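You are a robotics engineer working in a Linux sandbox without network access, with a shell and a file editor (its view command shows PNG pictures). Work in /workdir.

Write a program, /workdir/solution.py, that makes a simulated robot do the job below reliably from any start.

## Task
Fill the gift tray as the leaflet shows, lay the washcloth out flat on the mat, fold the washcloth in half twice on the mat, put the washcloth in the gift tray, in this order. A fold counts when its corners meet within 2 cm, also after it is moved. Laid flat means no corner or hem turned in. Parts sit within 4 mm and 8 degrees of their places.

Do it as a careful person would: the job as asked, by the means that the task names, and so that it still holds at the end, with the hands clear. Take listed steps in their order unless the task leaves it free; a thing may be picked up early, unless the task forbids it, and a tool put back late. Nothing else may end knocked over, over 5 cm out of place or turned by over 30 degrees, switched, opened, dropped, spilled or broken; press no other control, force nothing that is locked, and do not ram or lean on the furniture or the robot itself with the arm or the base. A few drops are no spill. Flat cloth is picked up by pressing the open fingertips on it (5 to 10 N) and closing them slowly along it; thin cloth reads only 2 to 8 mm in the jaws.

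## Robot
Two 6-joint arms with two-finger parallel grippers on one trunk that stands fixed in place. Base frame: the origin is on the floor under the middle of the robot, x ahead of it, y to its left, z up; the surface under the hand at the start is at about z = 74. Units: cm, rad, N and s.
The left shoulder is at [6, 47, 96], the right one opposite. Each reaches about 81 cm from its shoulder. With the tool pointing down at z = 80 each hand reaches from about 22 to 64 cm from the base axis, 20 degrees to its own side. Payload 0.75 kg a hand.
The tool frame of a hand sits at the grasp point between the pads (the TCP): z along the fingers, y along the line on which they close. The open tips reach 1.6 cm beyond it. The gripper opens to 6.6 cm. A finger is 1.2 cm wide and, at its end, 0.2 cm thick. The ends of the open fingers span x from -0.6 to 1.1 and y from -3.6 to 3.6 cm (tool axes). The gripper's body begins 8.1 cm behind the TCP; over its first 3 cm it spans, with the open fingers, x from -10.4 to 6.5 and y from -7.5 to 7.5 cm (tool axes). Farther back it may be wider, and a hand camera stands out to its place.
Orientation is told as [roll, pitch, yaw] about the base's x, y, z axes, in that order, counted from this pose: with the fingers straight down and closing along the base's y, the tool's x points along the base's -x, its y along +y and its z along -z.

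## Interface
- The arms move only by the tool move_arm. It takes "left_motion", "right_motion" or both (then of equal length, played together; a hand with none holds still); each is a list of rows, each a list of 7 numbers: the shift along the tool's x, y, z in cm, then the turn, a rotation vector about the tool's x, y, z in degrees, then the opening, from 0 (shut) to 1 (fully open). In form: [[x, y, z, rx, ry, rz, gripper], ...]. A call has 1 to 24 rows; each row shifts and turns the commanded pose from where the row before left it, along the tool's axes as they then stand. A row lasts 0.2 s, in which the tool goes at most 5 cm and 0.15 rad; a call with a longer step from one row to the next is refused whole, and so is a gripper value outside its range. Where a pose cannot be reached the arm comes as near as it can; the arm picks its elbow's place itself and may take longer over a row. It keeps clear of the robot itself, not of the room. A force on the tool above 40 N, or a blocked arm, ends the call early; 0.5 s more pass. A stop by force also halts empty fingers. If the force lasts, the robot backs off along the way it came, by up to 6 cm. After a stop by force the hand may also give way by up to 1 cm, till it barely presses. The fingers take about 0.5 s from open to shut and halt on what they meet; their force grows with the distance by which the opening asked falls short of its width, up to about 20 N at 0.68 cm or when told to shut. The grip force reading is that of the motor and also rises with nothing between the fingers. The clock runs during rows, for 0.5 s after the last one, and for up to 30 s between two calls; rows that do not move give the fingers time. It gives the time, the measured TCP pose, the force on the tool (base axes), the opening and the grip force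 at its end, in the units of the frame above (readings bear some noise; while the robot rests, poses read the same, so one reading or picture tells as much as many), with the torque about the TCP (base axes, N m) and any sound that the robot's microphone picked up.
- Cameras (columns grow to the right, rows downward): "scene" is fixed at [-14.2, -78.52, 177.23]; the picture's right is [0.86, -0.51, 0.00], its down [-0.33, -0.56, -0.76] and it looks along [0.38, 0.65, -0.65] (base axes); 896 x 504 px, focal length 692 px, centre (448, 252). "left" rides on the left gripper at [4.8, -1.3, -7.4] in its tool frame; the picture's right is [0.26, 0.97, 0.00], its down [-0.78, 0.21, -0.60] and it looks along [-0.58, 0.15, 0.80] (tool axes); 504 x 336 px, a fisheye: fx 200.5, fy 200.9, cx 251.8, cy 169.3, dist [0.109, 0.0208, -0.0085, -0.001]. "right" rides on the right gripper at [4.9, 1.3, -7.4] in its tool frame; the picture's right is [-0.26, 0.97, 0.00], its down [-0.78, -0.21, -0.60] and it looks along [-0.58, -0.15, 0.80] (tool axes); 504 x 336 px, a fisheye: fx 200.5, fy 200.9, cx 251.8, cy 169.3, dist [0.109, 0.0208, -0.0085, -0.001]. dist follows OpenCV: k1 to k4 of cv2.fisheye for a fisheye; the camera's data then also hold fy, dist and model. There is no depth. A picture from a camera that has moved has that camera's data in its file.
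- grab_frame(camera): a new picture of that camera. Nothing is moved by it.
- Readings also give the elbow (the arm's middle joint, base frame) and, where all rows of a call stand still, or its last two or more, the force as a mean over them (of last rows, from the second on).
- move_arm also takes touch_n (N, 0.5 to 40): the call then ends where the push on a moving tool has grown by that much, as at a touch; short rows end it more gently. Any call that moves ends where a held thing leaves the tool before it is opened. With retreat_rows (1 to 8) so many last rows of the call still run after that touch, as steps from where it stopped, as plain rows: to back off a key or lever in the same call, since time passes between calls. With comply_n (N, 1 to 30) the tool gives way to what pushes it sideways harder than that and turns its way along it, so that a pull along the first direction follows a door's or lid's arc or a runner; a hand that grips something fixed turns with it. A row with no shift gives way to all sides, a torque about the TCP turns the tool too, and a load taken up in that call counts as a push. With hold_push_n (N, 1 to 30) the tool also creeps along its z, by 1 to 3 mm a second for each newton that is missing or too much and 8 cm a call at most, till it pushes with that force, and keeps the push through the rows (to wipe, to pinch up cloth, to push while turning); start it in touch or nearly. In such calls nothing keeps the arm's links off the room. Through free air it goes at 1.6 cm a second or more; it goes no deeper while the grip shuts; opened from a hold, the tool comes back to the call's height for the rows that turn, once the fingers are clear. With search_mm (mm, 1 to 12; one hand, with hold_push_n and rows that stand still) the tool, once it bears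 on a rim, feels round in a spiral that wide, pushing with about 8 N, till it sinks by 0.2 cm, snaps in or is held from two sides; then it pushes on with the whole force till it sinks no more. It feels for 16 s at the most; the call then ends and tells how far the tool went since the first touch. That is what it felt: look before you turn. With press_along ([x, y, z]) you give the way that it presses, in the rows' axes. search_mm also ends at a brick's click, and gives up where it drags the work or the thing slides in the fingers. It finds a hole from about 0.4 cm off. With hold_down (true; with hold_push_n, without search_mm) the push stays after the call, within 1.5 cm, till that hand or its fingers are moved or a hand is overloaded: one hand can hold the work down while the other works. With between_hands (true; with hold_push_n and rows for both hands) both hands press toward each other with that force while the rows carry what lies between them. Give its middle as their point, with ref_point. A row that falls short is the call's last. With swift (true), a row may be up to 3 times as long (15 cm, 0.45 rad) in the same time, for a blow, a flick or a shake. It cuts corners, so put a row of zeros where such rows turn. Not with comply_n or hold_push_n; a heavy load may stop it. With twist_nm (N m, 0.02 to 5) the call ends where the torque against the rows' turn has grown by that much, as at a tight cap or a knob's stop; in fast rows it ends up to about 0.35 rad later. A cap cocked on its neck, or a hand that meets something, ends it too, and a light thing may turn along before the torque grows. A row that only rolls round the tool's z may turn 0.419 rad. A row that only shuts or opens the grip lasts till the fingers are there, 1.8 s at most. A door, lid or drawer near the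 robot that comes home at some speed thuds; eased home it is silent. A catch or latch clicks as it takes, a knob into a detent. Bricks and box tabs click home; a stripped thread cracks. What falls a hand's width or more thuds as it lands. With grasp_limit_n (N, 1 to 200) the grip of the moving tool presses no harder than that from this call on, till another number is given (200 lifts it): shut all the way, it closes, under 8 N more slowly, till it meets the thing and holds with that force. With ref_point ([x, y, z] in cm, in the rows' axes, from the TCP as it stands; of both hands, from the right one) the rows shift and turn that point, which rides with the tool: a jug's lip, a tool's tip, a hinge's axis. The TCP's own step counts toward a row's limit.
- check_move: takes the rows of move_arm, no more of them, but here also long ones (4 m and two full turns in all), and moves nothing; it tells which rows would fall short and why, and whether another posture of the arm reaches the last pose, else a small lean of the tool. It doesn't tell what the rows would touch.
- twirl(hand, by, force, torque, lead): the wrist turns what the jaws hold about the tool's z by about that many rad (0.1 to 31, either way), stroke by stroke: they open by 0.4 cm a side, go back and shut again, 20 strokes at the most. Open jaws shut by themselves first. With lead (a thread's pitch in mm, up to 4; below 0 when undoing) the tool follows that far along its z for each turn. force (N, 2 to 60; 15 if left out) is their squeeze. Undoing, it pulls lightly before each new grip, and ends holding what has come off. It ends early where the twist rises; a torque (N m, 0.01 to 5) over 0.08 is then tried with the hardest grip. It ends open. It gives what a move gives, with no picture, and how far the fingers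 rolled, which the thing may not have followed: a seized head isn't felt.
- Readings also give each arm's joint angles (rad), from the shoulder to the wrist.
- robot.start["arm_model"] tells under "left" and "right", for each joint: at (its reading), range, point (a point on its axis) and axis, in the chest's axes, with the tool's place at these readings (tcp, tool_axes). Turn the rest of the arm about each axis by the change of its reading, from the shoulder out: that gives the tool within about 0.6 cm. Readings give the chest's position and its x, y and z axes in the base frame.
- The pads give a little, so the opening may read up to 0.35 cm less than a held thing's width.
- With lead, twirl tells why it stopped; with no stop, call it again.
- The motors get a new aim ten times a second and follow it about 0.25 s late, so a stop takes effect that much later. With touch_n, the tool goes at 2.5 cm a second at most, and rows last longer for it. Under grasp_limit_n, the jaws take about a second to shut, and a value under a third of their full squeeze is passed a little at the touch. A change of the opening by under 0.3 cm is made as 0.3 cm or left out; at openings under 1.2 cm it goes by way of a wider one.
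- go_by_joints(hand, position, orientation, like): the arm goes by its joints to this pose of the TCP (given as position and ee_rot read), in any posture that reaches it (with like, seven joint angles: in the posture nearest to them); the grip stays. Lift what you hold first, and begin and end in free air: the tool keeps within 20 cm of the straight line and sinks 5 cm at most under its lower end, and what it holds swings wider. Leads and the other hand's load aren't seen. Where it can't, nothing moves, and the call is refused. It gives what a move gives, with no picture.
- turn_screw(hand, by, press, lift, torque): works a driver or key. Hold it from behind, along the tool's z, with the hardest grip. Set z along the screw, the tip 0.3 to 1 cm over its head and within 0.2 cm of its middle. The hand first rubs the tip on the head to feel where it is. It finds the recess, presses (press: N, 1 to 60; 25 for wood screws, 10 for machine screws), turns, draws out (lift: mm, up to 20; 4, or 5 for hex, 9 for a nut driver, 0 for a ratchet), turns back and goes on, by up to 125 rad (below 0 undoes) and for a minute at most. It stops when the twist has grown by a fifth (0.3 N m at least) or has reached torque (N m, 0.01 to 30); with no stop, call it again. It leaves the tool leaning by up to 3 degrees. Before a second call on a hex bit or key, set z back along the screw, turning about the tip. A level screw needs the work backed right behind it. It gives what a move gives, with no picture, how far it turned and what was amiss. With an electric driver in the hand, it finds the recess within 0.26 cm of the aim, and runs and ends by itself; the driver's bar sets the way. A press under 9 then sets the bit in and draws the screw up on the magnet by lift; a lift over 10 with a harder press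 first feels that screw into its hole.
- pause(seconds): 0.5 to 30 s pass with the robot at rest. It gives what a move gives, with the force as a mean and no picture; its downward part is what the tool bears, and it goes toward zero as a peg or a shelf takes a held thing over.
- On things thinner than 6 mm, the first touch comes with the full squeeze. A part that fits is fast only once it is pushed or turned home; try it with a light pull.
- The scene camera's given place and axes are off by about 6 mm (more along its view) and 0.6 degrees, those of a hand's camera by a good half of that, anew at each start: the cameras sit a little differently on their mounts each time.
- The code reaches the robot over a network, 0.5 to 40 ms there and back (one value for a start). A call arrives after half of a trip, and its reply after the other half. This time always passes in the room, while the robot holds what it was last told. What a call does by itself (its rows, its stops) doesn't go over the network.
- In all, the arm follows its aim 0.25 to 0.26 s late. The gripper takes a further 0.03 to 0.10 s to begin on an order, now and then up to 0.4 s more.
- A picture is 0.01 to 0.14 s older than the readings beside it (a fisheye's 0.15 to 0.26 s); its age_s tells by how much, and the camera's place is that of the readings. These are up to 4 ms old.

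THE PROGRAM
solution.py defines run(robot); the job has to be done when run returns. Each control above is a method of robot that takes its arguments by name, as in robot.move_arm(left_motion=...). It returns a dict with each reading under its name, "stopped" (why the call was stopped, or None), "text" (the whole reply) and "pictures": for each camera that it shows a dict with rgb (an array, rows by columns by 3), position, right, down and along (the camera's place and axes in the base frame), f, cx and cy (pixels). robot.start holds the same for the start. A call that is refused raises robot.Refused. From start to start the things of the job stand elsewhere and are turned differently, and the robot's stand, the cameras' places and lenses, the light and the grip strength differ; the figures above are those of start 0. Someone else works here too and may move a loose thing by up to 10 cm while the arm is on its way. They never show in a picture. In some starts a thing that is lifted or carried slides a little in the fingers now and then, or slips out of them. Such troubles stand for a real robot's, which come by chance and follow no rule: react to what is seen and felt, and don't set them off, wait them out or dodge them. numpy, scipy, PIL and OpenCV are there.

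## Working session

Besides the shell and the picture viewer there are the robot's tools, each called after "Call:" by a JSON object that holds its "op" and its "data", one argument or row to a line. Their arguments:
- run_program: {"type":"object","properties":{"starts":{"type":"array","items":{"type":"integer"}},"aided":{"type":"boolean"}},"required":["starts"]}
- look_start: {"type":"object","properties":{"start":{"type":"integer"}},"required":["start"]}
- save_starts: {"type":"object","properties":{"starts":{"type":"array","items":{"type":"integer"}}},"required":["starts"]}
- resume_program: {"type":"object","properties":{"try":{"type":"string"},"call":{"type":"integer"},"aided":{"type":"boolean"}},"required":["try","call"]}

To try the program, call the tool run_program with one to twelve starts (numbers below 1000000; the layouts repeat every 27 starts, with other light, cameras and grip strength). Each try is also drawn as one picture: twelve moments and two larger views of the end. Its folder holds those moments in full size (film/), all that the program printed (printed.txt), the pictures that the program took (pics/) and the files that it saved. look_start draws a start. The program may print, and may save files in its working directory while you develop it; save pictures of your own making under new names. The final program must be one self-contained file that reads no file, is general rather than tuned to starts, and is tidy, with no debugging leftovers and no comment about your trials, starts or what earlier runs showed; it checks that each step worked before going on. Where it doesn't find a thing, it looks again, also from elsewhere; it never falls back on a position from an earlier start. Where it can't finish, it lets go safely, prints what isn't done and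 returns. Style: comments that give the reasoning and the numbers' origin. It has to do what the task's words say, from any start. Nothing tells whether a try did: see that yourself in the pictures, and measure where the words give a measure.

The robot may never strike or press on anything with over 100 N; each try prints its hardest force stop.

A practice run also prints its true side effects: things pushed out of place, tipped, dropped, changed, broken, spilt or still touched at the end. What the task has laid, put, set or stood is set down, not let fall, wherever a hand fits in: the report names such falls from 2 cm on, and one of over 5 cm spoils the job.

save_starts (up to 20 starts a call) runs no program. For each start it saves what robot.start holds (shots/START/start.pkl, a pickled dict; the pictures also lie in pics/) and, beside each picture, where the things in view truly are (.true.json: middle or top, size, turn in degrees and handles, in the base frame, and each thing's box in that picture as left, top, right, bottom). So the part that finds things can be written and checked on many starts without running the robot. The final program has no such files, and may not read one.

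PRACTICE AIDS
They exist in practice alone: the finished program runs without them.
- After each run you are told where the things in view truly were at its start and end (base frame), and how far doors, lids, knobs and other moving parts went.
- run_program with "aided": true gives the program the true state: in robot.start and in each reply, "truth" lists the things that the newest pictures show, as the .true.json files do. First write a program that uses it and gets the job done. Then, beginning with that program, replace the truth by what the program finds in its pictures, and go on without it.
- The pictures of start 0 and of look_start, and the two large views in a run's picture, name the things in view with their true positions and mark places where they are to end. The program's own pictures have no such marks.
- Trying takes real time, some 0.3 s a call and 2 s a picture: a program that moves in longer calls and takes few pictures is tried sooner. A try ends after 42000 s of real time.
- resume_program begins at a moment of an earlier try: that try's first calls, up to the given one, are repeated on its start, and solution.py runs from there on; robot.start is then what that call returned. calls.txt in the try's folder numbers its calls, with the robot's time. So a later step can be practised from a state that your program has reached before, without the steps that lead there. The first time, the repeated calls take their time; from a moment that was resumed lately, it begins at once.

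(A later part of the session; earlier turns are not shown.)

```bash
cd /workdir; cat src/a_core.py
```

```text
import copy
import itertools

import cv2
import numpy as np
from scipy.ndimage import gaussian_filter1d, minimum_filter1d
from scipy.optimize import least_squares
from scipy.spatial.distance import cdist

TABLE = 74.0      # height of the table top; all heights are calibrated to it
TIP = 1.6         # the fingertips reach this far beyond the TCP
TIPS = np.array([0.4, 0.0, TIP])   # the middle between their ends, in the tool frame
FULL_OPEN = 6.6   # widest opening of the jaws
AHEAD, UP = np.array([1.0, 0.0, 0.0]), np.array([0.0, 0.0, 1.0])
DOWN_AXES = np.diag([-1.0, 1.0, -1.0])   # tool axes at roll = pitch = yaw = 0


class Trouble(Exception):
    """A step did not work; the text says which."""


class Lost(Trouble):
    """A move, a grasp or a placing failed in a way that is worth another try."""


# ---------------------------------------------------------------------------
# Poses (4 x 4 matrices, cm; angles named yaw or tilt are in degrees)
# ---------------------------------------------------------------------------

def rot(vector):
    return cv2.Rodrigues(np.array(vector, float))[0]


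def rotvec(R):
    axis = np.array([R[2, 1] - R[1, 2], R[0, 2] - R[2, 0], R[1, 0] - R[0, 1]]) / 2
    sin, cos = np.linalg.norm(axis), (np.trace(R) - 1) / 2
    if cos < -0.9:
        return cv2.Rodrigues(np.ascontiguousarray(R))[0].ravel()
    return axis * (np.arctan2(sin, cos) / sin if sin > 1e-12 else 1.0)


def pose(position=(0, 0, 0), R=None):
    M = np.eye(4)
    M[:3, 3] = position
    if R is not None:
        M[:3, :3] = R
    return M


def spin(yaw):
    return rot(UP * np.radians(yaw))


def upright(x, y, z, yaw):
    return pose((x, y, z), spin(yaw))


def yaw_of(M):
    return bearing(M[:2, 0])


def bearing(v):
    return np.degrees(np.arctan2(v[1], v[0]))


def heading(yaw):
    return spin(yaw)[:, 0]


def wrap(angle, period=360.0):
    return (angle + period / 2) % period - period / 2


def unit(v):
    return v / np.maximum(np.linalg.norm(v, axis=-1, keepdims=True), 1e-9)


def norm(v):
    return np.linalg.norm(v, axis=-1)


def inv(M):
    return pose(-M[:3, :3].T @ M[:3, 3], M[:3, :3].T)


def apply(M, points):
    return np.asarray(points, float) @ M[:3, :3].T + M[:3, 3]


def from_six(v):
    return pose(v[:3], rot(v[3:]))


def to_six(M):
    return np.r_[M[:3, 3], rotvec(M[:3, :3])]


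def shifted(M, by):
    return pose(M[:3, 3] + by, M[:3, :3])


def raised(M, height):
    return shifted(M, UP * height)


def orthonormal(R):
    u, _, vt = np.linalg.svd(R)
    return u @ vt


def camera_pose(picture):
    axes = np.c_[picture["right"], picture["down"], picture["along"]]
    return pose(picture["position"], orthonormal(axes))


# ---------------------------------------------------------------------------
# Arms
# ---------------------------------------------------------------------------

JOINTS = [0, 1, 3, 4, 5, 6]   # the third of the seven readings is a dummy
HAND_LENGTH = 20.0            # wrist centre to TCP, from the arm model
WRIST_REACH = 59.3            # upper arm 30.6 + forearm 30, less a bend of the elbow
ELBOW_LIMIT = 2.47            # the arm silently stays short of bends over about 2.53 rad
# Friction and gravity leave each joint this far from its aim (rad) after a move
# up (1) or down (-1) its range. They are first values; each arm refines them.
JOINT_LAG = {1: (-0.006, 0.002, 0.0, -0.005, -0.004, -0.008), -1: (0.006, 0.022, 0.02, 0.005, 0.006, 0.008)}
# The robot keeps these corners of the hand (fingers, rail, camera, back; tool
# axes) off its base plate. They and the limits come from check_move's answers.
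HAND_CORNERS = np.array([[x, side * y, z] for side in (1, -1) for x, y, z in (
    (1.5, 3.6, 1.6), (2.2, 4.9, -1.0), (-1.6, 4.9, -1.0), (3.3, 7.4, -4.2), (-3.4, 7.4, -4.2), (6.6, 1.5, -6.4),
    (-9.8, 2.0, -9.5))])
PLATE_FRONT, PLATE_TOP = 18.7, 84.5


class Arm:
    """Kinematics and state of one arm.

    The readings come from the motors and are off by constant joint offsets.
    `nominal` maps joints to the pose that the robot reports and is commanded
    in; `true` maps them to where the hand really is, once calibrated.
    """

    def __init__(self, name, start):
        model = start["arm_model"][name]
        chest = np.array(start["chest position"])
        self.name = name
        self.side = 1 if name == "left" else -1
        self.rest = np.array(model["at"])[JOINTS]
        self.range = np.array(model["range"])[JOINTS]
        self.points = np.array(model["point"])[JOINTS] + chest
        self.axes = unit(np.array(model["axis"])[JOINTS])
        self.home = pose(model["tcp"] + chest, orthonormal(np.array(model["tool_axes"]).T))
        self.shoulder = self.points[1]
        self.errors = np.zeros(18)   # joint offsets, camera mount, arm base
        self.lag = {way: np.array(lag) for way, lag in JOINT_LAG.items()}
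        self.opening, self.view = 1.0, None
        self.read(start)
        self.lose_aim()
        self.mounts = [to_six(inv(self.nominal(self.q)) @ camera_pose(start["pictures"][name]))]

    def read(self, reply):
        roll, pitch, yaw = reply[self.name + "_ee_rot"]
        R = rot([0, 0, yaw]) @ rot([0, pitch, 0]) @ rot([roll, 0, 0]) @ DOWN_AXES
        # The pose is told to 0.1 mm, the joints only to 1 mrad: refine them.
        joints = np.array(reply[self.name + "_joint angles"])[JOINTS]
        self.q = self.invert(pose(reply[self.name + "_position"], R), joints)
        self.force = np.array(reply[self.name + "_contact_force"])
        self.width = reply[self.name + "_gripper_width"]
        self.squeeze = reply[self.name + "_gripper_force"]

    def chain(self, q):
        """Tool pose and its Jacobian by the product of the joints' turns."""
        M, axes, points = np.eye(4), [], []
        for axis, point, angle in zip(self.axes, self.points, q - self.rest):
            axes.append(M[:3, :3] @ axis)
            points.append(apply(M, point))
            R = rot(axis * angle)
            M = M @ pose(point - R @ point, R)
        M = M @ self.home
        return M, np.vstack([np.cross(axes, M[:3, 3] - np.array(points)).T, np.array(axes).T])

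    def nominal(self, q):
        return self.chain(q)[0]

    def invert(self, target, q):
        """Damped Newton steps from q to the joints of a nominal pose."""
        scale = np.r_[1, 1, 1, [HAND_LENGTH] * 3]
        for _ in range(40):
            M, J = self.chain(q)
            miss = scale * np.r_[target[:3, 3] - M[:3, 3], rotvec(target[:3, :3] @ M[:3, :3].T)]
            if np.abs(miss).max() < 1e-3:
                break
            J = J * scale[:, None]
            step = np.linalg.solve(J.T @ J + 0.05 * np.eye(6), J.T @ miss)
            q = q + step / max(1.0, np.abs(step).max() / 0.4)
        return q

    def base(self, errors):
        return pose(self.shoulder) @ from_six(errors[12:]) @ pose(-self.shoulder)

    def true(self, q, errors=None):
        errors = self.errors if errors is None else errors
        return self.base(errors) @ self.nominal(q + errors[:6])

    def mount(self, errors=None):
        """True pose of the camera in the tool frame."""
        errors = self.errors if errors is None else errors
        return from_six(errors[6:12]) @ self.told_mount()

    def told_mount(self):
        return from_six(np.mean(self.mounts, axis=0))

    @property
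    def tool(self):
        return self.true(self.q)

    pose = tool

    def solve(self, target, reach=WRIST_REACH):
        """Joints (elbow up, wrist unflipped) for a true pose, or None."""
        target = inv(self.base(self.errors)) @ target
        wrist = target[:3, 3] - HAND_LENGTH * target[:3, 2] - self.shoulder
        if norm(wrist) > reach:
            return None
        azimuth = np.radians(bearing(wrist))
        q = np.array([azimuth * self.axes[0, 2], 0.3, 1.4, 0.0, 1.2, 0.0])
        sideways = self.nominal(q)[:3, :2].T @ target[:3, 0]
        q[5] = np.arctan2(sideways[1], sideways[0]) * np.sign(self.axes[5] @ self.home[:3, 2])
        q = self.invert(target, q)
        if norm(to_six(inv(self.nominal(q)) @ target)) > 0.02:
            return None
        q = q - self.errors[:6]
        q[5] = wrap(q[5], 2 * np.pi)
        inside = (q > self.range[:, 0] + 0.05) & (q < self.range[:, 1] - 0.05)
        # A nearly straight wrist would make the forearm spin: keep it bent.
        return q if inside.all() and q[4] > 0.15 and abs(q[3]) < 1.4 else None

    def meets_plate(self, M):
        x, y, z = apply(M, HAND_CORNERS).T
        # The arms' own feet stand on the plate and are taller.
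        wall = np.where(np.abs(np.abs(y) - abs(self.shoulder[1])) < 12, PLATE_TOP + 6, PLATE_TOP)
        return ((x < PLATE_FRONT) & (z < wall)).any()

    def can(self, *poses):
        """Whether the arm reaches all these poses with some room to spare."""
        for M in poses:
            q = None if self.meets_plate(M) else self.solve(M, WRIST_REACH - 0.5)
            if q is None or q[2] > ELBOW_LIMIT:
                return False
        return True

    def azimuth(self, point):
        return bearing(np.asarray(point)[:2] - self.shoulder[:2])

    def hand(self, point, yaw, tilt=0.0, lean=None, held=(0, 0, 0)):
        """Tool pose with its point `held` at a place: fingers down and the camera
        looking along yaw, then tilted so that the fingers point toward the
        direction lean (away from the shoulder, if none is given)."""
        lean = self.azimuth(point) if lean is None else lean
        R = rot(np.radians(tilt) * heading(lean - 90)) @ spin(yaw) @ DOWN_AXES
        return pose(np.array(point) - R @ held, R)

    def leaning(self, M, held=(0, 0, 0)):
        """A pose, tilted about a point of the tool as far as the arm needs to reach it."""
        point = apply(M, held)
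        for tilt in np.radians(np.arange(0, 70, 2)):
            R = rot(tilt * heading(self.azimuth(point) - 90)) @ M[:3, :3]
            if norm(point - R @ held - HAND_LENGTH * R[:, 2] - self.shoulder) < WRIST_REACH - 1.5:
                break
        return pose(point - R @ held, R)

    def reaching(self, point, yaw, tilt=0.0, held=(0, 0, 0)):
        return self.leaning(self.hand(point, yaw, tilt, None, held), held)

    def viewing(self, point, distance, yaw, tilt=0.0, ahead=8.0):
        """A pose from which the camera sees a point so many degrees ahead of the
        fingers' direction. The fingers leave -8 to 18 degrees free."""
        for more in range(int(tilt), 75, 3):
            M = self.hand(point, yaw, more)
            sight = rot([0, -np.radians(ahead), 0])[:, 2]
            M[:3, 3] = point - M[:3, :3] @ (distance * sight + self.mount()[:3, 3])
            if self.can(M):
                return M
        return None

    def lose_aim(self):
        """Rows count from the robot's aim, which is unknown at first and after a
        stop or a push. The next long free move shows it again."""
        self.aim, self.lost_aim = self.q - (self.lag[1] + self.lag[-1]) / 2, True

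    def aim_for(self, q, q_from):
        """The aim that friction turns into the joints q, coming from q_from."""
        ways = [q - q_from > 0.002, q - q_from < -0.002]
        return q - np.select(ways, [self.lag[1], self.lag[-1]], self.q - self.aim)

    def learn(self, turned):
        """After a free move, joints that slid show their lag, or else the aim."""
        slid = np.abs(turned) > 0.03
        surplus = (self.q - self.aim - np.where(turned > 0, self.lag[1], self.lag[-1])) * slid
        if self.lost_aim or np.abs(surplus).max() > 0.04:
            self.aim, self.lost_aim = self.aim + surplus, slid.sum() < 5
        else:
            for way in self.lag:
                self.lag[way] += 0.25 * surplus * (np.sign(turned) == way)


def eased(count):
    """Shares of a path after each of so many rows, slower at both ends."""
    middle = np.arange(count) + 0.5
    steps = np.minimum(1.0, np.minimum(middle, count - middle) / 1.5)
    return np.cumsum(steps) / steps.sum()


class Body:
    """Both arms: motion, grip and pictures."""

    def __init__(self, robot):
        self.robot = robot
        self.left, self.right = self.arms = [Arm(name, robot.start) for name in ("left", "right")]
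        self.moved = False
        self.table_colour = {}

    def call(self, control, **arguments):
        try:
            reply = getattr(self.robot, control)(**arguments)
        except self.robot.Refused as refusal:
            raise Trouble(f"{control} was refused: {refusal}") from None
        for arm in self.arms:
            arm.read(reply)
        self.moved = control != "pause"
        return reply

    def pause(self, seconds=0.5):
        self.call("pause", seconds=seconds)

    @staticmethod
    def line(arm, start, end, count):
        """Rows for a straight way of the TCP. The orientation follows the
        joints, so that the wrist turns the way that its range allows."""
        first, last = arm.nominal(start), arm.nominal(end)
        rows, before = [], first
        for share in eased(count):
            M = arm.nominal(start + share * (end - start))
            M[:3, 3] = first[:3, 3] + share * (last[:3, 3] - first[:3, 3])
            rows.append(to_six(inv(before) @ M))
            before = M
        return np.array(rows)

    def play(self, aims, speed=20.0, openings=None, **options):
        """Runs the arms together through their lists of aims; False if stopped."""
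        rows = {arm: [] for arm in aims}
        for leg in range(len(next(iter(aims.values())))):
            for count in itertools.count(1):
                lines = [self.line(arm, ([arm.aim] + way)[leg], way[leg], count) for arm, way in aims.items()]
                steps = np.vstack(lines)
                # A row lasts 0.2 s and may turn by 0.15 rad.
                if norm(steps[:, :3]).max() <= speed * 0.2 and norm(steps[:, 3:]).max() <= 0.145:
                    break
            for arm, steps in zip(aims, lines):
                rows[arm].extend(steps)
        for arm, way in aims.items():
            if openings and arm in openings:
                arm.opening = float(np.clip(openings[arm] / FULL_OPEN, 0, 1))
            rows[arm] = [[*map(float, row[:3]), *map(float, np.degrees(row[3:])), arm.opening]
                         for row in rows[arm]]
            arm.aim = way[-1]
        for first in range(0, len(rows[arm]), 24):
            motions = {arm.name + "_motion": rows[arm][first:first + 24] for arm in aims}
            reply = self.call("move_arm", **motions, **options)
            if reply["stopped"] or "out of reach" in reply["text"]:
                for arm in aims:
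                    arm.lose_aim()
                return False
        return True

    def move_both(self, paths, speed=20.0, openings=None, free=True, **options):
        """Moves hands through lists of true poses; False if stopped on the way.
        `free` says that nothing but a light load acts on the hands at the end."""
        aims, last_start = {}, {}
        for arm, path in paths.items():
            joints = [arm.solve(M, WRIST_REACH + 0.7) for M in path]
            if any(q is None for q in joints):
                raise Lost(f"the {arm.name} hand cannot reach {path[-1][:3, 3].round()}")
            aims[arm] = [arm.aim_for(q, before) for q, before in zip(joints, [arm.q] + joints)]
            last_start[arm] = ([arm.q] + joints)[-2]
        arrived = self.play(aims, speed, openings, **options)
        if arrived and free:
            for arm in paths:
                arm.learn(arm.q - last_start[arm])
        return arrived

    def move(self, arm, *path, speed=20.0, opening=None, **options):
        return self.move_both({arm: path}, speed, None if opening is None else {arm: opening}, **options)

    def creep(self, arm, target, point=(0, 0, 0), within=0.12, tries=3):
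        """Corrects a pose in free air till a point of the tool is where the target
        has it. Every move scatters by about 1 mm, so less is a matter of luck."""
        def miss():
            return norm((apply(arm.tool, point) - apply(target, point)) * (1, 1, 0.5))

        for _ in range(tries):
            if miss() < within:
                break
            self.move(arm, target, speed=5.0)
        return miss()

    def push(self, arm, force, rows, opening=None, **options):
        """Presses straight down with a force for so many rows; then, if an
        opening is given, the jaws go to it while the push lasts."""
        motion = [[0.0] * 6 + [arm.opening]] * rows
        if opening is not None:
            arm.opening = opening / FULL_OPEN
            motion += [[0.0] * 6 + [arm.opening]] * 2
        reply = self.call("move_arm", **{arm.name + "_motion": motion}, hold_push_n=force,
                          press_along=(-arm.tool[2, :3]).tolist(), **options)
        arm.lose_aim()
        return reply

    def grip(self, arms, opening, limit=200):
        """Sets the jaws of one or two hands; the second row lets them settle."""
        arms = arms if isinstance(arms, (list, tuple)) else [arms]
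        for arm in arms:
            arm.opening = float(np.clip(opening / FULL_OPEN, 0, 1))
        motions = {arm.name + "_motion": [[0.0] * 6 + [arm.opening]] * 2 for arm in arms}
        self.call("move_arm", **motions, grasp_limit_n=limit)

    def look(self, arm):
        """A picture from a hand, with the calibrated pose of its camera."""
        if self.moved:
            self.pause()   # pictures are 0.26 s old, and the arm trails by as much
        picture = self.robot.grab_frame(camera=arm.name)["pictures"][arm.name]
        told = camera_pose(picture)
        if len(arm.mounts) < 6:
            arm.mounts.append(to_six(inv(arm.nominal(arm.q)) @ told))
        arm.q = arm.invert(told @ inv(arm.told_mount()), arm.q)
        view = View(picture, arm.tool @ arm.mount(), arm)
        if arm.name not in self.table_colour:
            self.table_colour[arm.name] = view.find_table_colour()
        view.balance(self.table_colour[arm.name])
        arm.view = view
        return view
```

```bash
cd /workdir; cat src/h_spread.py
```

```text
# ---------------------------------------------------------------------------
# Laying the cloth out flat
# ---------------------------------------------------------------------------

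CLOTH_LAYER = 0.25   # one layer, as the jaws read it
HOVER = 11.0         # from this height the camera sees 4 cm round the fingertips' aim
PRESS = 0.8          # the arm gives by 1 cm to 8 N, so an aim this deep presses with 6 N
PINCH = 4.0          # the opening before a pinch; it takes up about half as much cloth


def tips_of(M):
    return apply(M, TIPS)


def level(v):
    return np.asarray(v) * (1, 1, 0)


class Pinch:
    """A way to pinch a tip: the hand's yaw and pose, how far inside the tip it aims,
    and how many layers lie there."""

    def __init__(self, tip, yaw, inset, layers, tool, cost):
        self.tip, self.yaw, self.inset, self.layers, self.tool, self.cost = tip, yaw, inset, layers, tool, cost


class Spreader(Packer):
    """Cloth that hangs from two points has true corners lowest, and they come to lie
    free when it is laid down trailing. Hung from two neighbouring corners it is a flat
    sheet. So it is laid again and again, from the two tips that look most like these."""

    def cloth_centre(self):
        """Where the flat cloth is to lie: wholly on the mat, and else between the arms
        and 42 cm ahead, so that its near corners are clear of the robot's plate."""
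        x, y = self.mat[:2, 3]
        return np.array([np.clip(42, x - 2.8, x + 2.4), np.clip(0, y - 3, y + 3), MAT_TOP])

    def clear_of_things(self, M, opening):
        """Inside the tray, whose place is known to 1 mm, the fingers may come nearer to things."""
        margin = 0.25 if self.in_tray(tips_of(M)) else 0.8
        return not self.clashes(M, hand_solids(opening, margin), self.obstacles())

    def in_tray(self, points):
        """Whether points lie in the tray's free part, or at most over its walls."""
        return (np.abs(apply(inv(self.things[TRAY].pose), points) - CLOTH_PLACE)[..., :2] < TRAY.size[0] / 2).all()

    def hands_meet(self, tools):
        """Whether the hands come within 2 cm, along the line between them, if one or both go to new poses."""
        left, right = (tools.get(arm, arm.tool) for arm in self.arms)
        across = unit(level((left - right)[:3, 3]))
        return (apply(left, HAND_CORNERS) @ across).min() - (apply(right, HAND_CORNERS) @ across).max() < 2

    def go(self, paths, speed=25.0, **options):
        if not self.move_both(paths, speed, **options):
            raise Lost("a hand was stopped on its way")

    # ---- looking

    def see_cloth(self):
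        """Pictures of the cloth's last place, from more sides till all its outline is seen."""
        centre, views = np.r_[self.cloth_at[:2], MAT_TOP], []
        arms = [arm for arm in self.arms if arm.side * centre[1] > -22]
        for arm in self.arms:
            self.rise(arm)
            if arm not in arms:
                self.make_way(arm, pose(centre))
        for turn, ahead in ((90, 0), (0, -10), (0, 9)):
            poses = {arm: arm.viewing(centre + (ahead, 8 * arm.side * (len(arms) - 1), 0), 38, -arm.side * turn, 15, 7)
                     for arm in arms}
            poses = {arm: M for arm, M in poses.items() if M is not None}
            if poses:
                self.go({arm: [M] for arm, M in poses.items()}, openings={arm: FULL_OPEN for arm in poses})
                views += [self.look(arm) for arm in poses]
                outline = Outline(views, ((14, centre[1] - 32), (72, centre[1] + 32)))
                if len(views) > 1 and outline.real.all():
                    break
        return outline if views else None

    def find_cloth(self):
        """The cloth's outline. If it isn't where it was left, the whole table is searched."""
        for turn in (0, 60, None):
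            outline = self.see_cloth()
            # Even heaped or folded twice it covers some 200 square cm.
            if outline and outline.area > 100 and outline.real.mean() > 0.8:
                self.cloth_at = outline.middle
                return outline
            if turn is not None:
                self.cloth_at = Outline(self.survey(turn), self.area()).middle
        raise Trouble("the washcloth was not found")

    def on_mat(self, corners):
        return np.abs(apply(inv(self.mat), corners)[:, :2]).max() < MAT_HALF

    def lies_flat(self, outline):
        """A corner that is turned in strays from the square, and a hem shortens two sides."""
        corners, stray = outline.box()
        sides = norm(corners - np.roll(corners, 1, axis=0))
        say("flat?", sides, round(stray, 2), round(outline.area), corners[:, :2].ravel())
        return outline.real.mean() > 0.9 and stray < 0.9 and np.abs(sides - CLOTH_SIDE).max() < 1.2

    # ---- pinching

    def pinch_pose(self, arm, point, yaw, opening=PINCH):
        """The most upright pose with the fingertips on a point, or None. Both have to
        touch, so the hand may lean only about the line along which they close."""
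        for tilt in sorted(range(-42, 43, 6), key=abs):
            M = Grip(point + UP * 0.6 * abs(np.sin(np.radians(tilt))), yaw + 90, 0, opening, tilt).tool
            if arm.can(M, raised(M, -PRESS), self.above(arm, M)) and self.clear_of_things(raised(M, 0.4), opening):
                # The wrist needs some roll left for the moves that follow.
                return M if abs(arm.solve(M)[5]) < 2.75 else None
        return None

    @staticmethod
    def above(arm, M):
        return arm.leaning(backed(M, HOVER))

    def ground(self, point, layers=0):
        """The place under a point on the mat, the table or the tray's floor, or on cloth that lies there."""
        floor = TABLE + TRAY_FLOOR if self.in_tray(point) else self.floor(point)
        return np.r_[point[:2], floor + layers * CLOTH_LAYER]

    def pinches(self, arm, tip, layers=1):
        """The ways in which a hand can pinch a tip, best first. Closing along the tip's
        direction, one finger stays outside and the other draws the tip up between them.
        Closing across it, both have to stand on the cloth. After a miss they aim farther in.
        Of several layers they take the top one alone, if both stand well inside its edges."""
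        found = []
        for turn in range(-180, 180, 30):
            across = abs(np.sin(np.radians(turn)))
            yaw, inset = bearing(tip.outward) + 90 + turn, 0.5 + 1.6 * across ** 2 + min(self.misses, 2)
            inset = inset if layers == 1 else 4.5 + across
            M = self.pinch_pose(arm, self.ground(tip.point - inset * tip.outward, layers), yaw)
            if M is not None:
                yaw = arm.azimuth(tip.point) + wrap(yaw - arm.azimuth(tip.point))
                found.append(Pinch(tip, yaw, inset, layers, M, 0.5 * across ** 2 + lean_of(M) / 120))
        return sorted(found, key=lambda pinch: pinch.cost)

    def press_and_close(self, targets, depth=PRESS):
        """Presses open fingertips on the cloth and shuts them; returns where they came down."""
        self.go({arm: [backed(M, 1.6)] for arm, M in targets.items()}, 15)
        self.go({arm: [backed(M, 0.9)] for arm, M in targets.items()}, 5)
        self.go({arm: [raised(M, -depth)] for arm, M in targets.items()}, 4, free=False)
        places = {arm: tips_of(arm.tool) for arm in targets}
        forces = [arm.force.copy() for arm in targets]
        self.grip(list(targets), 0)
        say("pinch", *[f"{arm.name} off {places[arm] - tips_of(M)} F {f} w {arm.width} lean {lean_of(M):.0f}" for (arm, M), f in zip(targets.items(), forces)])
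        return places

    def take_tip(self, arm, pinch):
        """From above a tip: sees where it now is, and pinches it."""
        before = pinch.tip
        outline = Outline([self.look(arm)], (before.point[:2] - 11, before.point[:2] + 11))
        # The other hand's pinch draws the cloth along by up to 4 cm. A mere hem is the last choice.
        found = [(norm(tip.point - before.point) + extra, tip) for extra, tips in ((0, outline.tips()), (3.5, outline.hems(0.6)))
                 for tip in tips if tip.outward @ before.outward > 0.5]
        distance, tip = min(found, key=lambda pair: pair[0], default=(np.inf, None))
        if distance > 5.5:
            raise Lost("the cloth's tip is no longer where it was")
        say("tip moved", (tip.point - before.point)[:2], np.round(tip.angles))
        M = self.pinch_pose(arm, self.ground(tip.point - pinch.inset * tip.outward, pinch.layers), pinch.yaw)
        if M is None:
            options = [option for option in self.pinches(arm, tip, pinch.layers) if not self.hands_meet({arm: option.tool})]
            if not options:
                raise Lost("the cloth's tip is out of reach")
            M, pinch.yaw = options[0].tool, options[0].yaw
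            self.go({arm: [self.above(arm, M)]})
        self.press_and_close({arm: M})
        if arm.width < CLOTH_LAYER / 2:
            self.misses += 1
            raise Lost(f"the {arm.name} hand missed the cloth")
        return tips_of(M)

    # ---- carrying

    @staticmethod
    def carrying(arm, point, yaw):
        """The most upright pose with the fingertips at a point, or as near as the plate allows."""
        M = arm.reaching(point, yaw, 0, TIPS)
        while arm.meets_plate(shifted(M, -0.5 * AHEAD)):
            M = shifted(M, 0.5 * AHEAD)
        return M

    def lay_paths(self, holds, end, way, length, drag):
        """Paths that lay down cloth which hangs so long, with the hands ending round a point.
        `holds` gives each hand's offset and yaw. The hands advance by `drag` more than they sink,
        most of it while the lowest hem lands, so that it is swept back and not turned under."""
        steps = ((-length - drag, length + 2.5), (2.5 - length - drag / 3, length - 2.5), (-3, 3.2), (0, 1.0))
        return {arm: [self.carrying(arm, end + offset + along * way + height * UP, yaw) for along, height in steps]
                for arm, (offset, yaw) in holds.items()}

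    def feasible(self, paths):
        return all(arm.can(*path) and all(self.clear_of_things(M, 3.0) for M in path[-2:]) for arm, path in paths.items())

    def release(self, arms, way=np.zeros(3), opening=3.0):
        """Opens the jaws and draws them off the way that the pinched part should fall."""
        self.grip(arms, opening)
        paths = {arm: [arm.leaning(shifted(arm.tool, way + height * UP), TIPS) for height in (2.5, 11)] for arm in arms}
        for arm, path in paths.items():
            if not arm.can(*path):
                path[:] = [backed(arm.tool, distance) for distance in (2.5, 11)]
        self.move_both(paths, 12)

    def put_down(self):
        """After a mishap, lowers whatever cloth the hands hold to the mat before they let go."""
        arms, centre, paths = [arm for arm in self.arms if arm.opening == 0], self.cloth_centre()[:2], {}
        for arm in arms:
            point = tips_of(arm.tool)
            path = [self.carrying(arm, (*np.clip(point[:2], centre - (8, 14), centre + (8, 14)), z), -arm.side * 45)
                    for z in (point[2], MAT_TOP + 3)]
            if self.busy(arm) and point[2] > MAT_TOP + 5 and arm.can(*path):
                paths[arm] = path
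        if paths:
            self.move_both(paths, 12)
        if arms:
            self.cloth_at = np.mean([tips_of(arm.tool) for arm in arms], axis=0)
            self.release(arms)

    # ---- laying it out with one hand

    def lane(self, arm):
        """Paths for trailing the cloth from one corner, 40 cm long, across free ground
        where both hands can reach it and as near to its place on the mat as that allows."""
        points, choices = self.obstacles()[::5, :2], []
        goal = self.cloth_centre()
        for x, y, turn in itertools.product((38, 41), np.arange(-12, 13, 3), (15, 30, 45)):
            way = heading(-arm.side * (90 + turn))
            end = np.array([x, y, MAT_TOP]) + 19 * way
            # The cloth is narrow at the hand, and 12 cm to either side farther back.
            room = min(cdist([(end - back * way)[:2]], points).min() - width for back, width in ((0, 4), (15, 11), (27, 12), (39, 5)))
            choices.append((abs(y - goal[1] / 2) + turn / 10 + 3 * max(0.0, -room) + max(0.0, 31 - end[0]), len(choices), end, way))
        for _, _, end, way in sorted(choices):
            paths = self.lay_paths({arm: (0, -arm.side * 45)}, end, way, 37.5, 2)
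            if self.feasible(paths):
                return paths, end, way
        raise Trouble("there is no room to lay the washcloth down")

    def lay_from_one(self, arm, pinch):
        paths, end, way = self.lane(arm)
        self.make_way(self.other(arm), pose((0, -arm.side * 30, 0)))
        self.go({arm: [self.above(arm, pinch.tool)]}, openings={arm: PINCH})
        point = self.take_tip(arm, pinch)
        # Straight up at first, so that the cloth is not dragged over its neighbours.
        heights = (3, 24, 41) if self.in_tray(point) else (3, 24)
        self.go({arm: [self.carrying(arm, point + UP * height, pinch.yaw) for height in heights]}, 15)
        self.cloth_at, self.held = end - 19 * way, [end]
        self.go(paths, 16)
        self.release([arm], way)

    # ---- laying it out with both hands

    def pair_score(self, outline, first, second):
        """How much two tips look like neighbouring corners that have not just been tried."""
        distance = norm(first.point - second.point)
        crooked = min(sum(outline.bulge(a.index, b.index)) for a, b in ((first, second), (second, first)))
        hem = np.exp(-((distance - 29) / 3) ** 2 - (crooked / 3.5) ** 2)
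        tried = sum(any(norm(tip.point - point) < 6 for point in self.held) for tip in (first, second))
        return (first.squareness + second.squareness + hem - 0.08 * max(0.0, 25 - distance, distance - 31)
                - (0, 0.15, 1.5)[tried])

    def best_pair(self, outline, tips, options):
        """Pinches for both hands, or None. The tips are to end side by side, and a hand that
        turns against that swing would leave a twist in the cloth."""
        best, chosen = 0.0, None
        pairs = [(self.pair_score(outline, left, right), left, right) for left, right in itertools.permutations(tips, 2)
                 if 19 < norm(left.point - right.point) < 38 and (left.point - right.point)[1] > -6]
        for score, left, right in sorted(pairs, key=lambda pair: -pair[0]):
            swing = wrap(90 - bearing(left.point - right.point))
            if score <= best:
                break
            for pinches in itertools.product(options(self.left, left), options(self.right, right)):
                twists = sum(abs(pinch.yaw + swing + 90 * arm.side) > 90 for arm, pinch in zip(self.arms, pinches))
                value = score - sum(pinch.cost for pinch in pinches) / 2 - 0.25 * twists - abs(swing) / 400
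                if value > best and not self.hands_meet({arm: pinch.tool for arm, pinch in zip(self.arms, pinches)}):
                    best, chosen = value, pinches
        say("pair", round(best, 2), *[f"{p.tip.point[:2]} sq {p.tip.squareness:.2f} cost {p.cost:.2f}" for p in chosen or ()])
        return chosen

    def abreast(self, middle, span, swing=0.0, yaws=None):
        """Both hands side by side round a point, their line turned by so many degrees."""
        return {arm: [self.carrying(arm, middle + arm.side * span / 2 * heading(90 + swing),
                                    yaws[arm] if yaws else -45 * arm.side)] for arm in self.arms}

    def span(self):
        return norm(tips_of(self.left.tool) - tips_of(self.right.tool))

    def stretch(self, middle, span):
        """Draws the hands apart till they fall short by 0.8 cm, which takes 3 N."""
        while span < 33 and self.span() > span - 0.8:
            span = max(span + 2.0, 23.0)
            self.go(self.abreast(middle, span), 8, free=False)
            say("stretch", round(span, 1), round(self.span(), 2), self.left.force, self.right.force, self.left.width, self.right.width)
        return self.span() - 0.2

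    def lay_from_two(self, pinches):
        pinches, points = dict(zip(self.arms, pinches)), {}
        self.go({arm: [self.above(arm, pinch.tool)] for arm, pinch in pinches.items()}, openings={arm: PINCH for arm in pinches})
        self.held = [pinch.tip.point for pinch in pinches.values()]
        # The tip that is harder to reach comes first, before it is drawn farther away.
        for arm, pinch in sorted(pinches.items(), key=lambda item: -lean_of(item[1].tool)):
            points[arm] = self.take_tip(arm, pinch)
            # A little slack lets the other pinch draw the cloth its way.
            slack = 1.2 * unit(pinches[self.other(arm)].tip.point - points[arm])
            self.go({arm: [self.carrying(arm, points[arm] + slack + 3 * UP, pinch.yaw)]}, 10)
        line = level(points[self.left] - points[self.right])
        centre, span, swing = self.cloth_centre(), norm(line) - 1.2, wrap(bearing(line) - 90)
        start, top = sum(points.values()) / 2, centre + (-18, 0, 34)
        halfway = self.abreast((start + top) / 2 + 4 * UP, span, swing / 2,
                               {arm: (pinch.yaw - 45 * arm.side) / 2 for arm, pinch in pinches.items()})
        self.go({arm: halfway[arm] + path for arm, path in self.abreast(top, min(span, 33)).items()}, 16)
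        span = self.stretch(top, min(span, 33))
        way = AHEAD
        holds = {arm: (arm.side * span / 2 * heading(90), -45 * arm.side) for arm in self.arms}
        # The pinches have taken up 2.4 cm of the cloth.
        length = CLOTH_SIDE - 2.4
        end = centre + (length - CLOTH_SIDE / 2) * way
        self.cloth_at, self.held = centre, [end + offset + 2 * way for offset, _ in holds.values()]
        self.go(self.lay_paths(holds, end, way, length, 5), 14, free=False)
        self.release(self.arms, way)

    def lay_again(self, outline, tips, afresh=False, layers=1):
        """Lays the cloth down anew: from two of some tips if it can, or else from one.
        `afresh` asks for one that is no corner, since cloth that hangs from there opens."""
        known = {}

        def options(arm, tip):
            if (arm, tip.index) not in known:
                known[arm, tip.index] = self.pinches(arm, tip, layers)
            return known[arm, tip.index]

        pair = None if afresh else self.best_pair(outline, tips, options)
        if pair:
            return self.lay_from_two(pair)
        tips = tips + outline.hems(8)
        for tip in sorted(tips, key=lambda tip: self.chance.uniform(0, 0.3 + self.misses) + tip.squareness * (1 if afresh else -1)):
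            for arm in sorted(self.arms, key=lambda arm: -arm.side * tip.point[1]):
                if options(arm, tip):
                    say("one hand", arm.name, tip.point[:2], round(tip.squareness, 2))
                    return self.lay_from_one(arm, options(arm, tip)[0])
        raise Trouble("the washcloth lies out of reach")
```

```bash
cd /workdir; cat src/i_fold.py src/j_job.py
```

```text
# ---------------------------------------------------------------------------
# Folding the cloth
# ---------------------------------------------------------------------------

# The half that comes to lie on top has the shorter way, so the first fold's line lies a little
# nearer to it, and it slants by half of SKEW, since moving a fold moves its edge twice as far.
FOLD_SHIFT, FOLD_SKEW = -0.5, 0.55


def middles_of(corners):
    return (corners + np.roll(corners, 1, axis=0)) / 2


class Folder(Spreader):
    """The first fold is made by pinching the cloth on the fold's line and lifting it, so that
    both halves hang down equally long, and laying it down trailing. That leaves a strip across
    the mat, open toward the robot. The second fold lays its near end on its far one."""

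    def __init__(self, robot):
        super().__init__(robot)
        self.cloth_at, self.held, self.misses = None, [], 0
        self.chance = np.random.default_rng(0)
        self.layers, self.open_corners = None, []

    def easiest_pinch(self, arm, point, closing, opening=PINCH):
        """Of the two yaws that close along a direction, the one that rolls the wrist less,
        if it can; the other leaves little roll for the moves that follow."""
        azimuth = arm.azimuth(point)
        yaws = sorted((azimuth + wrap(bearing(closing) + turn - azimuth) for turn in (90, -90)), key=lambda yaw: abs(yaw - azimuth))
        found = ((self.pinch_pose(arm, point, yaw, opening), yaw) for yaw in yaws)
        return next(((M, yaw) for M, yaw in found if M is not None), None)

    def still_there(self, view, corners):
        """Whether a picture shows the cloth's edges within 0.8 cm of a figure's sides."""
        x, y, z, dx, dy, _ = polyline(corners, 1.0).T
        points, outward = np.c_[x, y, z], 0.8 * np.c_[dy, -dx, 0 * z]
        shown = (view.at(view.clear, points + outward) > 0.99) & (view.at(view.clear, points - outward) > 0.99)
        right = view.at(view.mask("cloth"), points - outward) - view.at(view.mask("cloth"), points + outward) > 0.5
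        say("still there", shown.sum(), right[shown].mean() if shown.any() else None)
        return shown.any() and right[shown].mean() > 0.6

    def pinch_on(self, targets, corners, opening=PINCH, depth=PRESS):
        self.go({arm: [self.above(arm, M)] for arm, M in targets.items()}, openings={arm: opening for arm in targets})
        if not self.still_there(self.look(next(iter(targets))), corners):
            raise Lost("the washcloth is no longer where it was")
        return self.press_and_close(targets, depth)

    def side_pinches(self, corners):
        """Poses and yaws for pinching both side hems on the line of the first fold, or None."""
        middles, plan = middles_of(corners), {}
        for arm in self.arms:
            k = np.argmax(arm.side * middles[:, 1])
            inward = unit(middles[k - 2] - middles[k])
            shift = FOLD_SHIFT + (FOLD_SKEW if arm is self.folding_arm() else -FOLD_SKEW)
            point = np.r_[(middles[k] + 1.5 * inward + shift * AHEAD)[:2], MAT_TOP + CLOTH_LAYER]
            plan[arm] = self.easiest_pinch(arm, point, np.cross(inward, UP))
        return plan if all(plan.values()) else None

    def take_sides(self, corners):
        """Pinches both side hems; returns the middle, span, swing and yaws of the hold."""
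        plan = self.side_pinches(corners)
        self.pinch_on({arm: M for arm, (M, _) in plan.items()}, corners)
        if min(arm.width for arm in self.arms) < CLOTH_LAYER:
            raise Lost("a hand missed the washcloth")
        left, right = (tips_of(M) for M, _ in plan.values())
        return (left + right) / 2, norm(left - right), wrap(bearing(left - right) - 90), {arm: yaw for arm, (_, yaw) in plan.items()}

    def slide(self, corners):
        """Slides the flat cloth to its place; it is stiff enough to be pushed."""
        middle, span, swing, yaws = self.take_sides(corners)
        self.cloth_at, self.held = self.cloth_centre(), []
        start = self.abreast(middle + 0.7 * UP, span, swing, yaws)
        end = self.abreast(self.cloth_at + 0.9 * UP, span, 0, {arm: yaw - swing for arm, yaw in yaws.items()})
        self.go({arm: start[arm] + end[arm] for arm in self.arms}, 5, free=False)
        self.release(self.arms)

    def spread(self):
        """Returns the corners of the cloth, once it lies flat on the mat."""
        best, stalled, slides = 0.0, 0, 0
        for _ in range(30):
            outline = self.find_cloth()
            corners = outline.box()[0]
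            flat = self.lies_flat(outline) and self.side_pinches(corners)
            if flat and self.on_mat(corners):
                return corners
            best, stalled = (outline.area, 0) if outline.area > best + 30 else (best, stalled + 1)
            try:
                slides = slides + 1 if flat and slides < 2 else 0
                if slides:
                    self.slide(corners)
                else:
                    self.lay_again(outline, outline.tips(), stalled > 3 and best < 780)
                    self.misses = 0
                    if stalled > 3:
                        best, stalled = 0.0, 0
            except Lost as reason:
                say("LOST", reason)
                self.put_down()
        raise Trouble("the washcloth could not be laid out flat")

    def folding_arm(self):
        """The hand that makes the second fold, from its own side."""
        return self.nearest(self.mat[:3, 3])

    def fold_once(self, corners):
        middle, span, swing, yaws = self.take_sides(corners)
        length = CLOTH_SIDE / 2 - PINCH / 2
        lifts = [self.abreast(middle + height * UP, span, swing, yaws) for height in (3, length + 3)]
        self.go({arm: lifts[0][arm] + lifts[1][arm] for arm in self.arms}, 12, free=False)
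        # The strip ends as near to the folding hand as the mat and the robot's plate allow.
        x, y = self.mat[:2, 3]
        end = np.array([max(44, x - 2.5), np.clip(6.5 * self.folding_arm().side, y - 3.2, y + 3.2), MAT_TOP])
        holds = {arm: (arm.side * span / 2 * heading(90), yaws[arm] - swing) for arm in self.arms}
        self.cloth_at = end - 6 * AHEAD
        self.go(self.lay_paths(holds, end, AHEAD, length, 7), 12, free=False)
        self.release(self.arms, AHEAD)

    # ---- seeing how the corners lie

    def in_sight(self, eye, points):
        """For each of some points, whether none of the known things hides it."""
        frames = [(inv(thing.pose), part.solid) for thing in self.known() for part in thing.shape.parts]
        return np.all([entry(apply(M, eye), apply(M, points) - apply(M, eye), solid) > 1 for M, solid in frames], axis=0)

    def eyeing(self, arm, eye, corner):
        """A pose with the camera at a place and a corner in free view, or None. Corners
        float by up to 3.5 cm, and the hand stays above that."""
        around = np.array([corner.at(*offset) for offset in itertools.product((-3.5, 1), (-3.5, 1), (0, 3))])
        lens, found = arm.mount()[:3, 3], []
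        leans = itertools.product((15, 30, 45), (bearing(corner.point - eye), arm.azimuth(eye)))
        for (tilt, lean), yaw in itertools.product([(0, 0), *leans], range(0, 360, 20)):
            M = arm.hand(eye, yaw, tilt, lean, lens)
            if apply(M, HAND_CORNERS)[:, 2].min() > corner.point[2] + 4.5:
                view = arm.view.moved_to(M)
                if view.at(view.clear, around).min() > 0.99:
                    # The lens is sharpest in the middle, and turning the wrist takes time.
                    turn = norm(rotvec(M[:3, :3].T @ arm.tool[:3, :3]))
                    found.append((norm(view.project(corner.point) - view.centre) / 100 + tilt / 60 + turn / 2, len(found), M))
        return next((M for _, _, M in sorted(found) if arm.can(M) and self.clear_of_things(raised(M, -1), FULL_OPEN)), None)

    def glance(self, arms, corner, offset):
        """A picture of a corner from an offset, by the first hand that can take it, or None.
        The eye comes nearer, and then looks more steeply, where the reach or the tray is in its way."""
        edges = [corner.at(*point, 0.3) for point in ((0, 0), (-2.5, 0), (0, -2.5))]
        for slant, arm, scale in itertools.product(((1, 1), (1, 0.5), (0.5, 1), (0.5, 0.5)), arms, (1, 0.7)):
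            eye = corner.at(*scale * np.r_[slant, 1] * offset)
            M = self.eyeing(arm, eye, corner) if not any(offset[:2]) or self.in_sight(eye, edges).all() else None
            if M is not None:
                self.travel(arm, M, FULL_OPEN)
                return self.look(arm)
        return None

    def inspect(self, corner, offsets):
        """Looks at a corner from above and then from low down, for the guesses to be fitted to."""
        arms = sorted(self.arms, key=lambda arm: -arm.side * corner.point[1])
        view = self.glance(arms, corner, (0, 0, 18))
        if view is None:
            raise Lost("the washcloth's corners are out of sight")
        sights = [corner.follow(view)]
        views = [self.glance(arms, corner, (*offset, 14)) for offset in offsets]
        self.layers.sights[corner.stage] = sights + list(filter(None, map(corner.sight, filter(None, views))))

    def measure(self, stages, way, out, length):
        """Finds the folded cloth, checks its size and notes its open corners, which are
        to face `out`, and along `way` or, at the strip's near end, against it."""
        outline = self.find_cloth()
        corners = outline.box()[0]
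        sides = corners - np.roll(corners, 1, axis=0)
        R = spin(np.average([wrap(bearing(side) - bearing(way), 90) for side in sides], weights=norm(sides)))
        way, out = R @ way, R @ out
        self.open_corners = []
        for stage in stages:
            first = -way if stage == NEAR_END else way
            self.open_corners.append(Corner(stage, self.ground(corners[np.argmax(corners @ (first + out))]), first, out))
        size = np.ptp(outline.points @ np.c_[way, out], axis=0)
        say("size", size, round(outline.area), bearing(way).round())
        # The corners' spread of up to 2 cm adds to a side, and the bulge of a fold takes 1 cm off.
        if np.abs(size - (length + 0.7, CLOTH_SIDE / 2 + 0.7)).max() > 2.3 or outline.area < 0.8 * size.prod():
            raise Lost("the washcloth is not folded in half")
        return outline

    def judge(self, least):
        self.layers.sift()
        say("odds", self.layers.odds())
        if self.layers.odds() < least:
            raise Lost("the washcloth's corners do not meet")

    def check_strip(self, least):
        self.layers = Layers(self.chance)
        self.measure((FAR_END, NEAR_END), -self.folding_arm().side * heading(90), -AHEAD, CLOTH_SIDE)
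        for corner in self.open_corners:
            self.inspect(corner, ((0, -16), (0, 14)))
        self.judge(least)

    def check_packet(self, stage, way, out, least):
        """Seen from inside, the top corner stands out most; from outside, the bottom one."""
        outline = self.measure((stage,), way, out, CLOTH_SIDE / 2)
        if not (self.in_tray(outline.points) if stage == IN_TRAY else self.on_mat(outline.points)):
            raise Lost("the washcloth does not lie in its place")
        self.inspect(*self.open_corners, [(offset, offset) for offset in (-11, -20, 8, 17)])
        self.judge(least)

    # ---- the second fold

    @staticmethod
    def scooping(arm, point, inward, tilt, yaw=None):
        """A pose whose jaws close along a direction, with the fingers tilted that way."""
        if yaw is None:
            yaw = arm.azimuth(point) + wrap(bearing(inward) + 90 - arm.azimuth(point), 180)
        return arm.leaning(arm.hand(point, yaw, tilt, bearing(inward), TIPS), TIPS)

    @staticmethod
    def bearing_down(arm, M, opening):
        """A pose lowered till the lower fingertip presses on the mat with about 10 N. Against
        a table the arm gives 1 cm to 22 N at 45 cm from its shoulder, and to 10 N at 58 cm."""
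        lowest = apply(M, [[x, side * opening / 2, TIP] for x in (-0.1, 0.9) for side in (1, -1)])[:, 2].min()
        depth = np.clip(0.45 * (norm((M[:3, 3] - arm.shoulder)[:2]) / 45) ** 3, 0.35, 0.9)
        return raised(M, MAT_TOP - depth - lowest)

    def fold_again(self):
        """Scoops up both layers at the strip's near end, with the outer finger on the mat, and
        lays them on the far end. All is measured from the middle between a corner's layers."""
        arm, (far, near), opening, tilt = self.folding_arm(), self.open_corners, 4.6, 11
        other, way, out = self.other(arm), far.first, far.second
        self.rise(arm)
        self.go({arm: [self.scooping(arm, near.at(-2, -2, 12), way, 0)], other: [other.viewing(far.point, 30, -other.side * 60, 12, 5)]},
                openings={arm: opening, other: FULL_OPEN})
        start = self.layers.middle(near, self.look(arm))
        point = start + (opening / 2 - 1.17) * way - 4.86 * out
        M = self.scooping(arm, point, way, tilt)
        self.stage("before", start=start, d=way, h=-out)
        self.go({arm: [raised(M, 3.0)]}, 15)
        self.go({arm: [raised(M, 2.0)]}, 5)
        self.go({arm: [self.bearing_down(arm, M, opening)]}, 4, free=False)
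        self.stage("pressed")
        self.grip(arm, 0)
        self.go({arm: [self.scooping(arm, point + way + 4.5 * UP, way, tilt)]}, 8)
        self.stage("lifted")
        if arm.width < 1.5 * CLOTH_LAYER:
            raise Lost("the pinch did not take both layers")
        # The pinch has drawn the strip along by about 2 cm.
        far.point = far.at(-2, 0, 0)
        goal = self.layers.middle(far, self.look(other))
        self.stage("goal", goal=goal)
        self.make_way(other, pose(goal))
        # The pinched part unrolls by 4 cm when it is let go, and by less from a thick, short pinch.
        end = goal - (4.08 - 3.3 * max(0.0, arm.width - 0.7)) * way - 4.67 * out
        arc = [self.scooping(arm, end + along * way + height * UP, way, 0)
               for along, height in ((-16.8, 7.5), (-11.3, 10), (-4.8, 9), (-1.4, 5.7), (0, 2.6))]
        self.go({arm: arc[:-1]}, 9)
        self.go({arm: arc[-1:]}, 5)
        self.stage("down")
        self.cloth_at, self.open_corners = far.at(-7.5, -7.5, 0), [far]
        self.release([arm], way, 3.5)
        self.stage("released")
        return way, out

    def unfold(self):
        """Lays the folded cloth out anew, by its top layer at the open corners."""
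        corners, self.open_corners, self.held = self.open_corners, [], []
        outline = self.find_cloth()
        tips = [tip for tip in outline.tips() if any(norm(tip.point - corner.point) < 5 for corner in corners)]
        if tips and outline.area < 0.65 * CLOTH_SIDE ** 2:
            self.lay_again(outline, tips, layers=4 // len(corners))

    def stage(self, *a, **k):
        pass


# ---------------------------------------------------------------------------
# Putting the folded cloth into the tray, and the job as a whole
# ---------------------------------------------------------------------------

# The packet is gripped at one open edge, so far inside the open corner along and across that
# edge. Laid down again, its middle trails so far behind the fingertips, and since it hung
# from off its middle, it has turned by so many degrees.
PACKET_GRIP, PACKET_MIDDLE, PACKET_TURN = np.array([-4.0, -2.2]), np.array([2.7, 4.7]), 16
# The fingertips' way along that edge's direction, their height and their tilt. They rise over
# the packet, so that it is not dragged, and come down trailing it, so that nothing turns under.
PACKET_LIFT = ((-1, 3.2, 25), (-3.8, 6.3, 20), (-10, 11, 10), (-10.5, 16, 5))
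PACKET_LAY = ((-12.7, 16.5, 5), (-10.9, 11.5, 10), (-3.8, 6.3, 20), (-1, 3.2, 25), (0, 1.5, 25))
PACKET_HANG = 17.5   # from the grip to the farthest corner


class Worker(Folder):

    def packet_path(self, point, out, yaw, steps):
        return [self.scooping(self.right, point + along * out + height * UP, -out, tilt, yaw) for along, height, tilt in steps]

    def roll_on(self, path):
        """The right wrist's widest roll on a path; None if it is out of reach or passes the roll's end."""
        rolls = [self.right.solve(M)[5] for M in path] if self.right.can(*path) else None
        return np.abs(rolls).max() if rolls and np.ptp(rolls) < 2 else None

    def tray_lays(self, corner, yaw):
        """For a grip with some yaw, the ways to lay the packet into the tray, as cost, path and
        the directions that the open edges then face. The open corner is best seen if it points
        away from the insert and to where the hand can go."""
        tray, found = self.things[TRAY].pose, []
        centre, askew = apply(tray, CLOTH_PLACE), PACKET_TURN * np.linalg.det(corner.axes)
        for turn in (0, 180, -90):
            change = yaw_of(tray) + turn - askew - bearing(corner.second)
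            way, out = spin(change) @ corner.first, spin(change) @ corner.second
            path = self.packet_path(centre + PACKET_MIDDLE @ (way, out), out, yaw + change, PACKET_LAY)
            roll = self.roll_on(path + [self.right.leaning(shifted(path[-1], 2 * out + UP), TIPS)])
            if roll is not None and all(self.clear_of_things(M, 4.5 if M is path[-1] else 1.5) for M in path):
                eye = centre + 17 * (way + out)
                awkward = max(0.0, 22 - eye[0], norm((eye - self.right.shoulder)[:2]) - 52) / 5 + 2 * (way @ tray[:3, 1] > 0.5)
                found.append((roll / 4 + awkward, path, way, out))
        return found

    def take_packet(self, corner):
        """Scoops up all four layers; returns the hand's yaw. The jaws close by steps while the hand
        tilts, so that the outer finger stays on the mat and the inner one does not ruck the top layer."""
        arm, out, plans = self.right, corner.second, []
        for yaw in bearing(out) + np.array([90, -90]):
            path = self.packet_path(corner.at(*PACKET_GRIP, 0), out, yaw, ((0, -1, 12), (0, -1, 26)) + PACKET_LIFT)
            above = arm.viewing(corner.at(-1, -1, 0), 21, yaw, 0, 5)
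            roll = None if above is None else self.roll_on([above] + path)
            if roll is not None:
                plans += [(cost + roll / 4 + 5 * (roll > 2.85), yaw, above) for cost, *_ in self.tray_lays(corner, yaw)]
        if not plans:
            raise Lost("the washcloth cannot be carried to the tray")
        _, yaw, above = min(plans, key=lambda plan: plan[0])
        self.travel(arm, above, 5.6)
        corner.follow(self.look(arm))
        point = corner.at(*PACKET_GRIP, 0)
        self.stage("cbefore", arm)
        self.go({arm: self.packet_path(point, out, yaw, ((0, 7, 12), (0, 3.6, 12)))}, 15)
        self.go({arm: self.packet_path(point, out, yaw, ((0, 2.6, 12),))}, 5)
        for opening, tilt in ((5.6, 12), (3.7, 17), (2.0, 26)):
            M = self.bearing_down(arm, self.scooping(arm, point, -out, tilt, yaw), opening)
            # As the cloth buckles between the jaws, the robot may take it for lost and stop.
            any(self.move_both({arm: [M]}, 4, {arm: opening}, free=False) for _ in range(2))
        self.grip(arm, 0)
        self.stage("cshut", arm)
        if arm.width < 3.2 * CLOTH_LAYER:
            raise Lost("the pinch did not take all four layers")
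        self.go({arm: self.packet_path(point, out, yaw, PACKET_LIFT)}, 12)
        self.stage("chang", arm)
        return yaw

    def tray_stayed(self, view):
        """Whether bare ground begins within 1.2 cm of each wall that shows past the hanging cloth."""
        ground, clear = view.mask("table") | view.mask("mat"), view.clear & ~view.mask("cloth")
        corners = apply(self.things[TRAY].pose, rectangle(0, 0, *TRAY.size[:2], TRAY_RIM))
        for start, end in zip(corners, np.roll(corners, -1, axis=0)):
            outer, inner = (np.linspace(start, end, 20)[2:-2] + side * np.cross(unit(end - start), UP) for side in (1.2, -1.2))
            shown = (np.minimum(view.at(clear, outer), view.at(clear, inner)) > 0.99) & self.in_sight(view.eye, outer)
            right = view.at(ground, outer) - view.at(ground, inner) > 0.5
            say("wall", shown.sum(), right[shown].sum())
            if shown.sum() > 5 and right[shown].mean() < 0.3:
                return False
        return True

    def over_tray(self, corner, yaw):
        """Brings the hanging packet over the gifts to where it is to come down; returns that lay."""
        arm, lays = self.right, self.tray_lays(corner, yaw)
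        if not lays:
            raise Lost("the tray is out of reach")
        _, path, way, out = min(lays, key=lambda lay: lay[0])
        height = self.top(self.things[TRAY]) + PACKET_HANG
        self.go({arm: [arm.leaning(raised(M, height - tips_of(M)[2]), TIPS) for M in (arm.tool, path[0])]}, 15)
        return path, way, out

    def put_in_tray(self):
        """Returns the directions that the packet's open edges face in the tray."""
        arm, (corner,), tray = self.right, self.open_corners, self.things[TRAY]
        yaw = self.take_packet(corner)
        path, way, out = self.over_tray(corner, yaw)
        if not self.tray_stayed(self.look(arm)):
            self.find(tray)
            path, way, out = self.over_tray(corner, yaw)
        self.go({arm: path}, 10)
        self.stage("claid", arm)
        self.cloth_at = apply(tray.pose, CLOTH_PLACE)
        self.release([arm], 1.5 * out, 4.5)
        self.stage("cdone", arm)
        self.find(tray)   # the cloth may have drawn it along
        self.cloth_at = apply(tray.pose, CLOTH_PLACE)
        return way, out

    def do_cloth(self):
        """Cloth does not fold the same way twice. So it is unfolded and done again till its corners
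        are likely to meet in the tray, and the more often it has been done, the less is asked."""
        self.cloth_at, self.cloth_points = self.cloth_points.mean(0), np.zeros((0, 3))
        for least in (0.8, 0.8, 0.8, 0.7, 0.7, 0.6, 0.5, 0.3, 0, 0):
            try:
                if self.open_corners:
                    self.unfold()
                self.fold_once(self.spread())
                self.check_strip(0.3 * least)
                self.check_packet(ON_MAT, *self.fold_again(), 0.6 * least)
                return self.check_packet(IN_TRAY, *self.put_in_tray(), least)
            except Lost as reason:
                say("LOST", reason)
                self.put_down()
        raise Trouble("the washcloth could not be folded and put into the tray")
```

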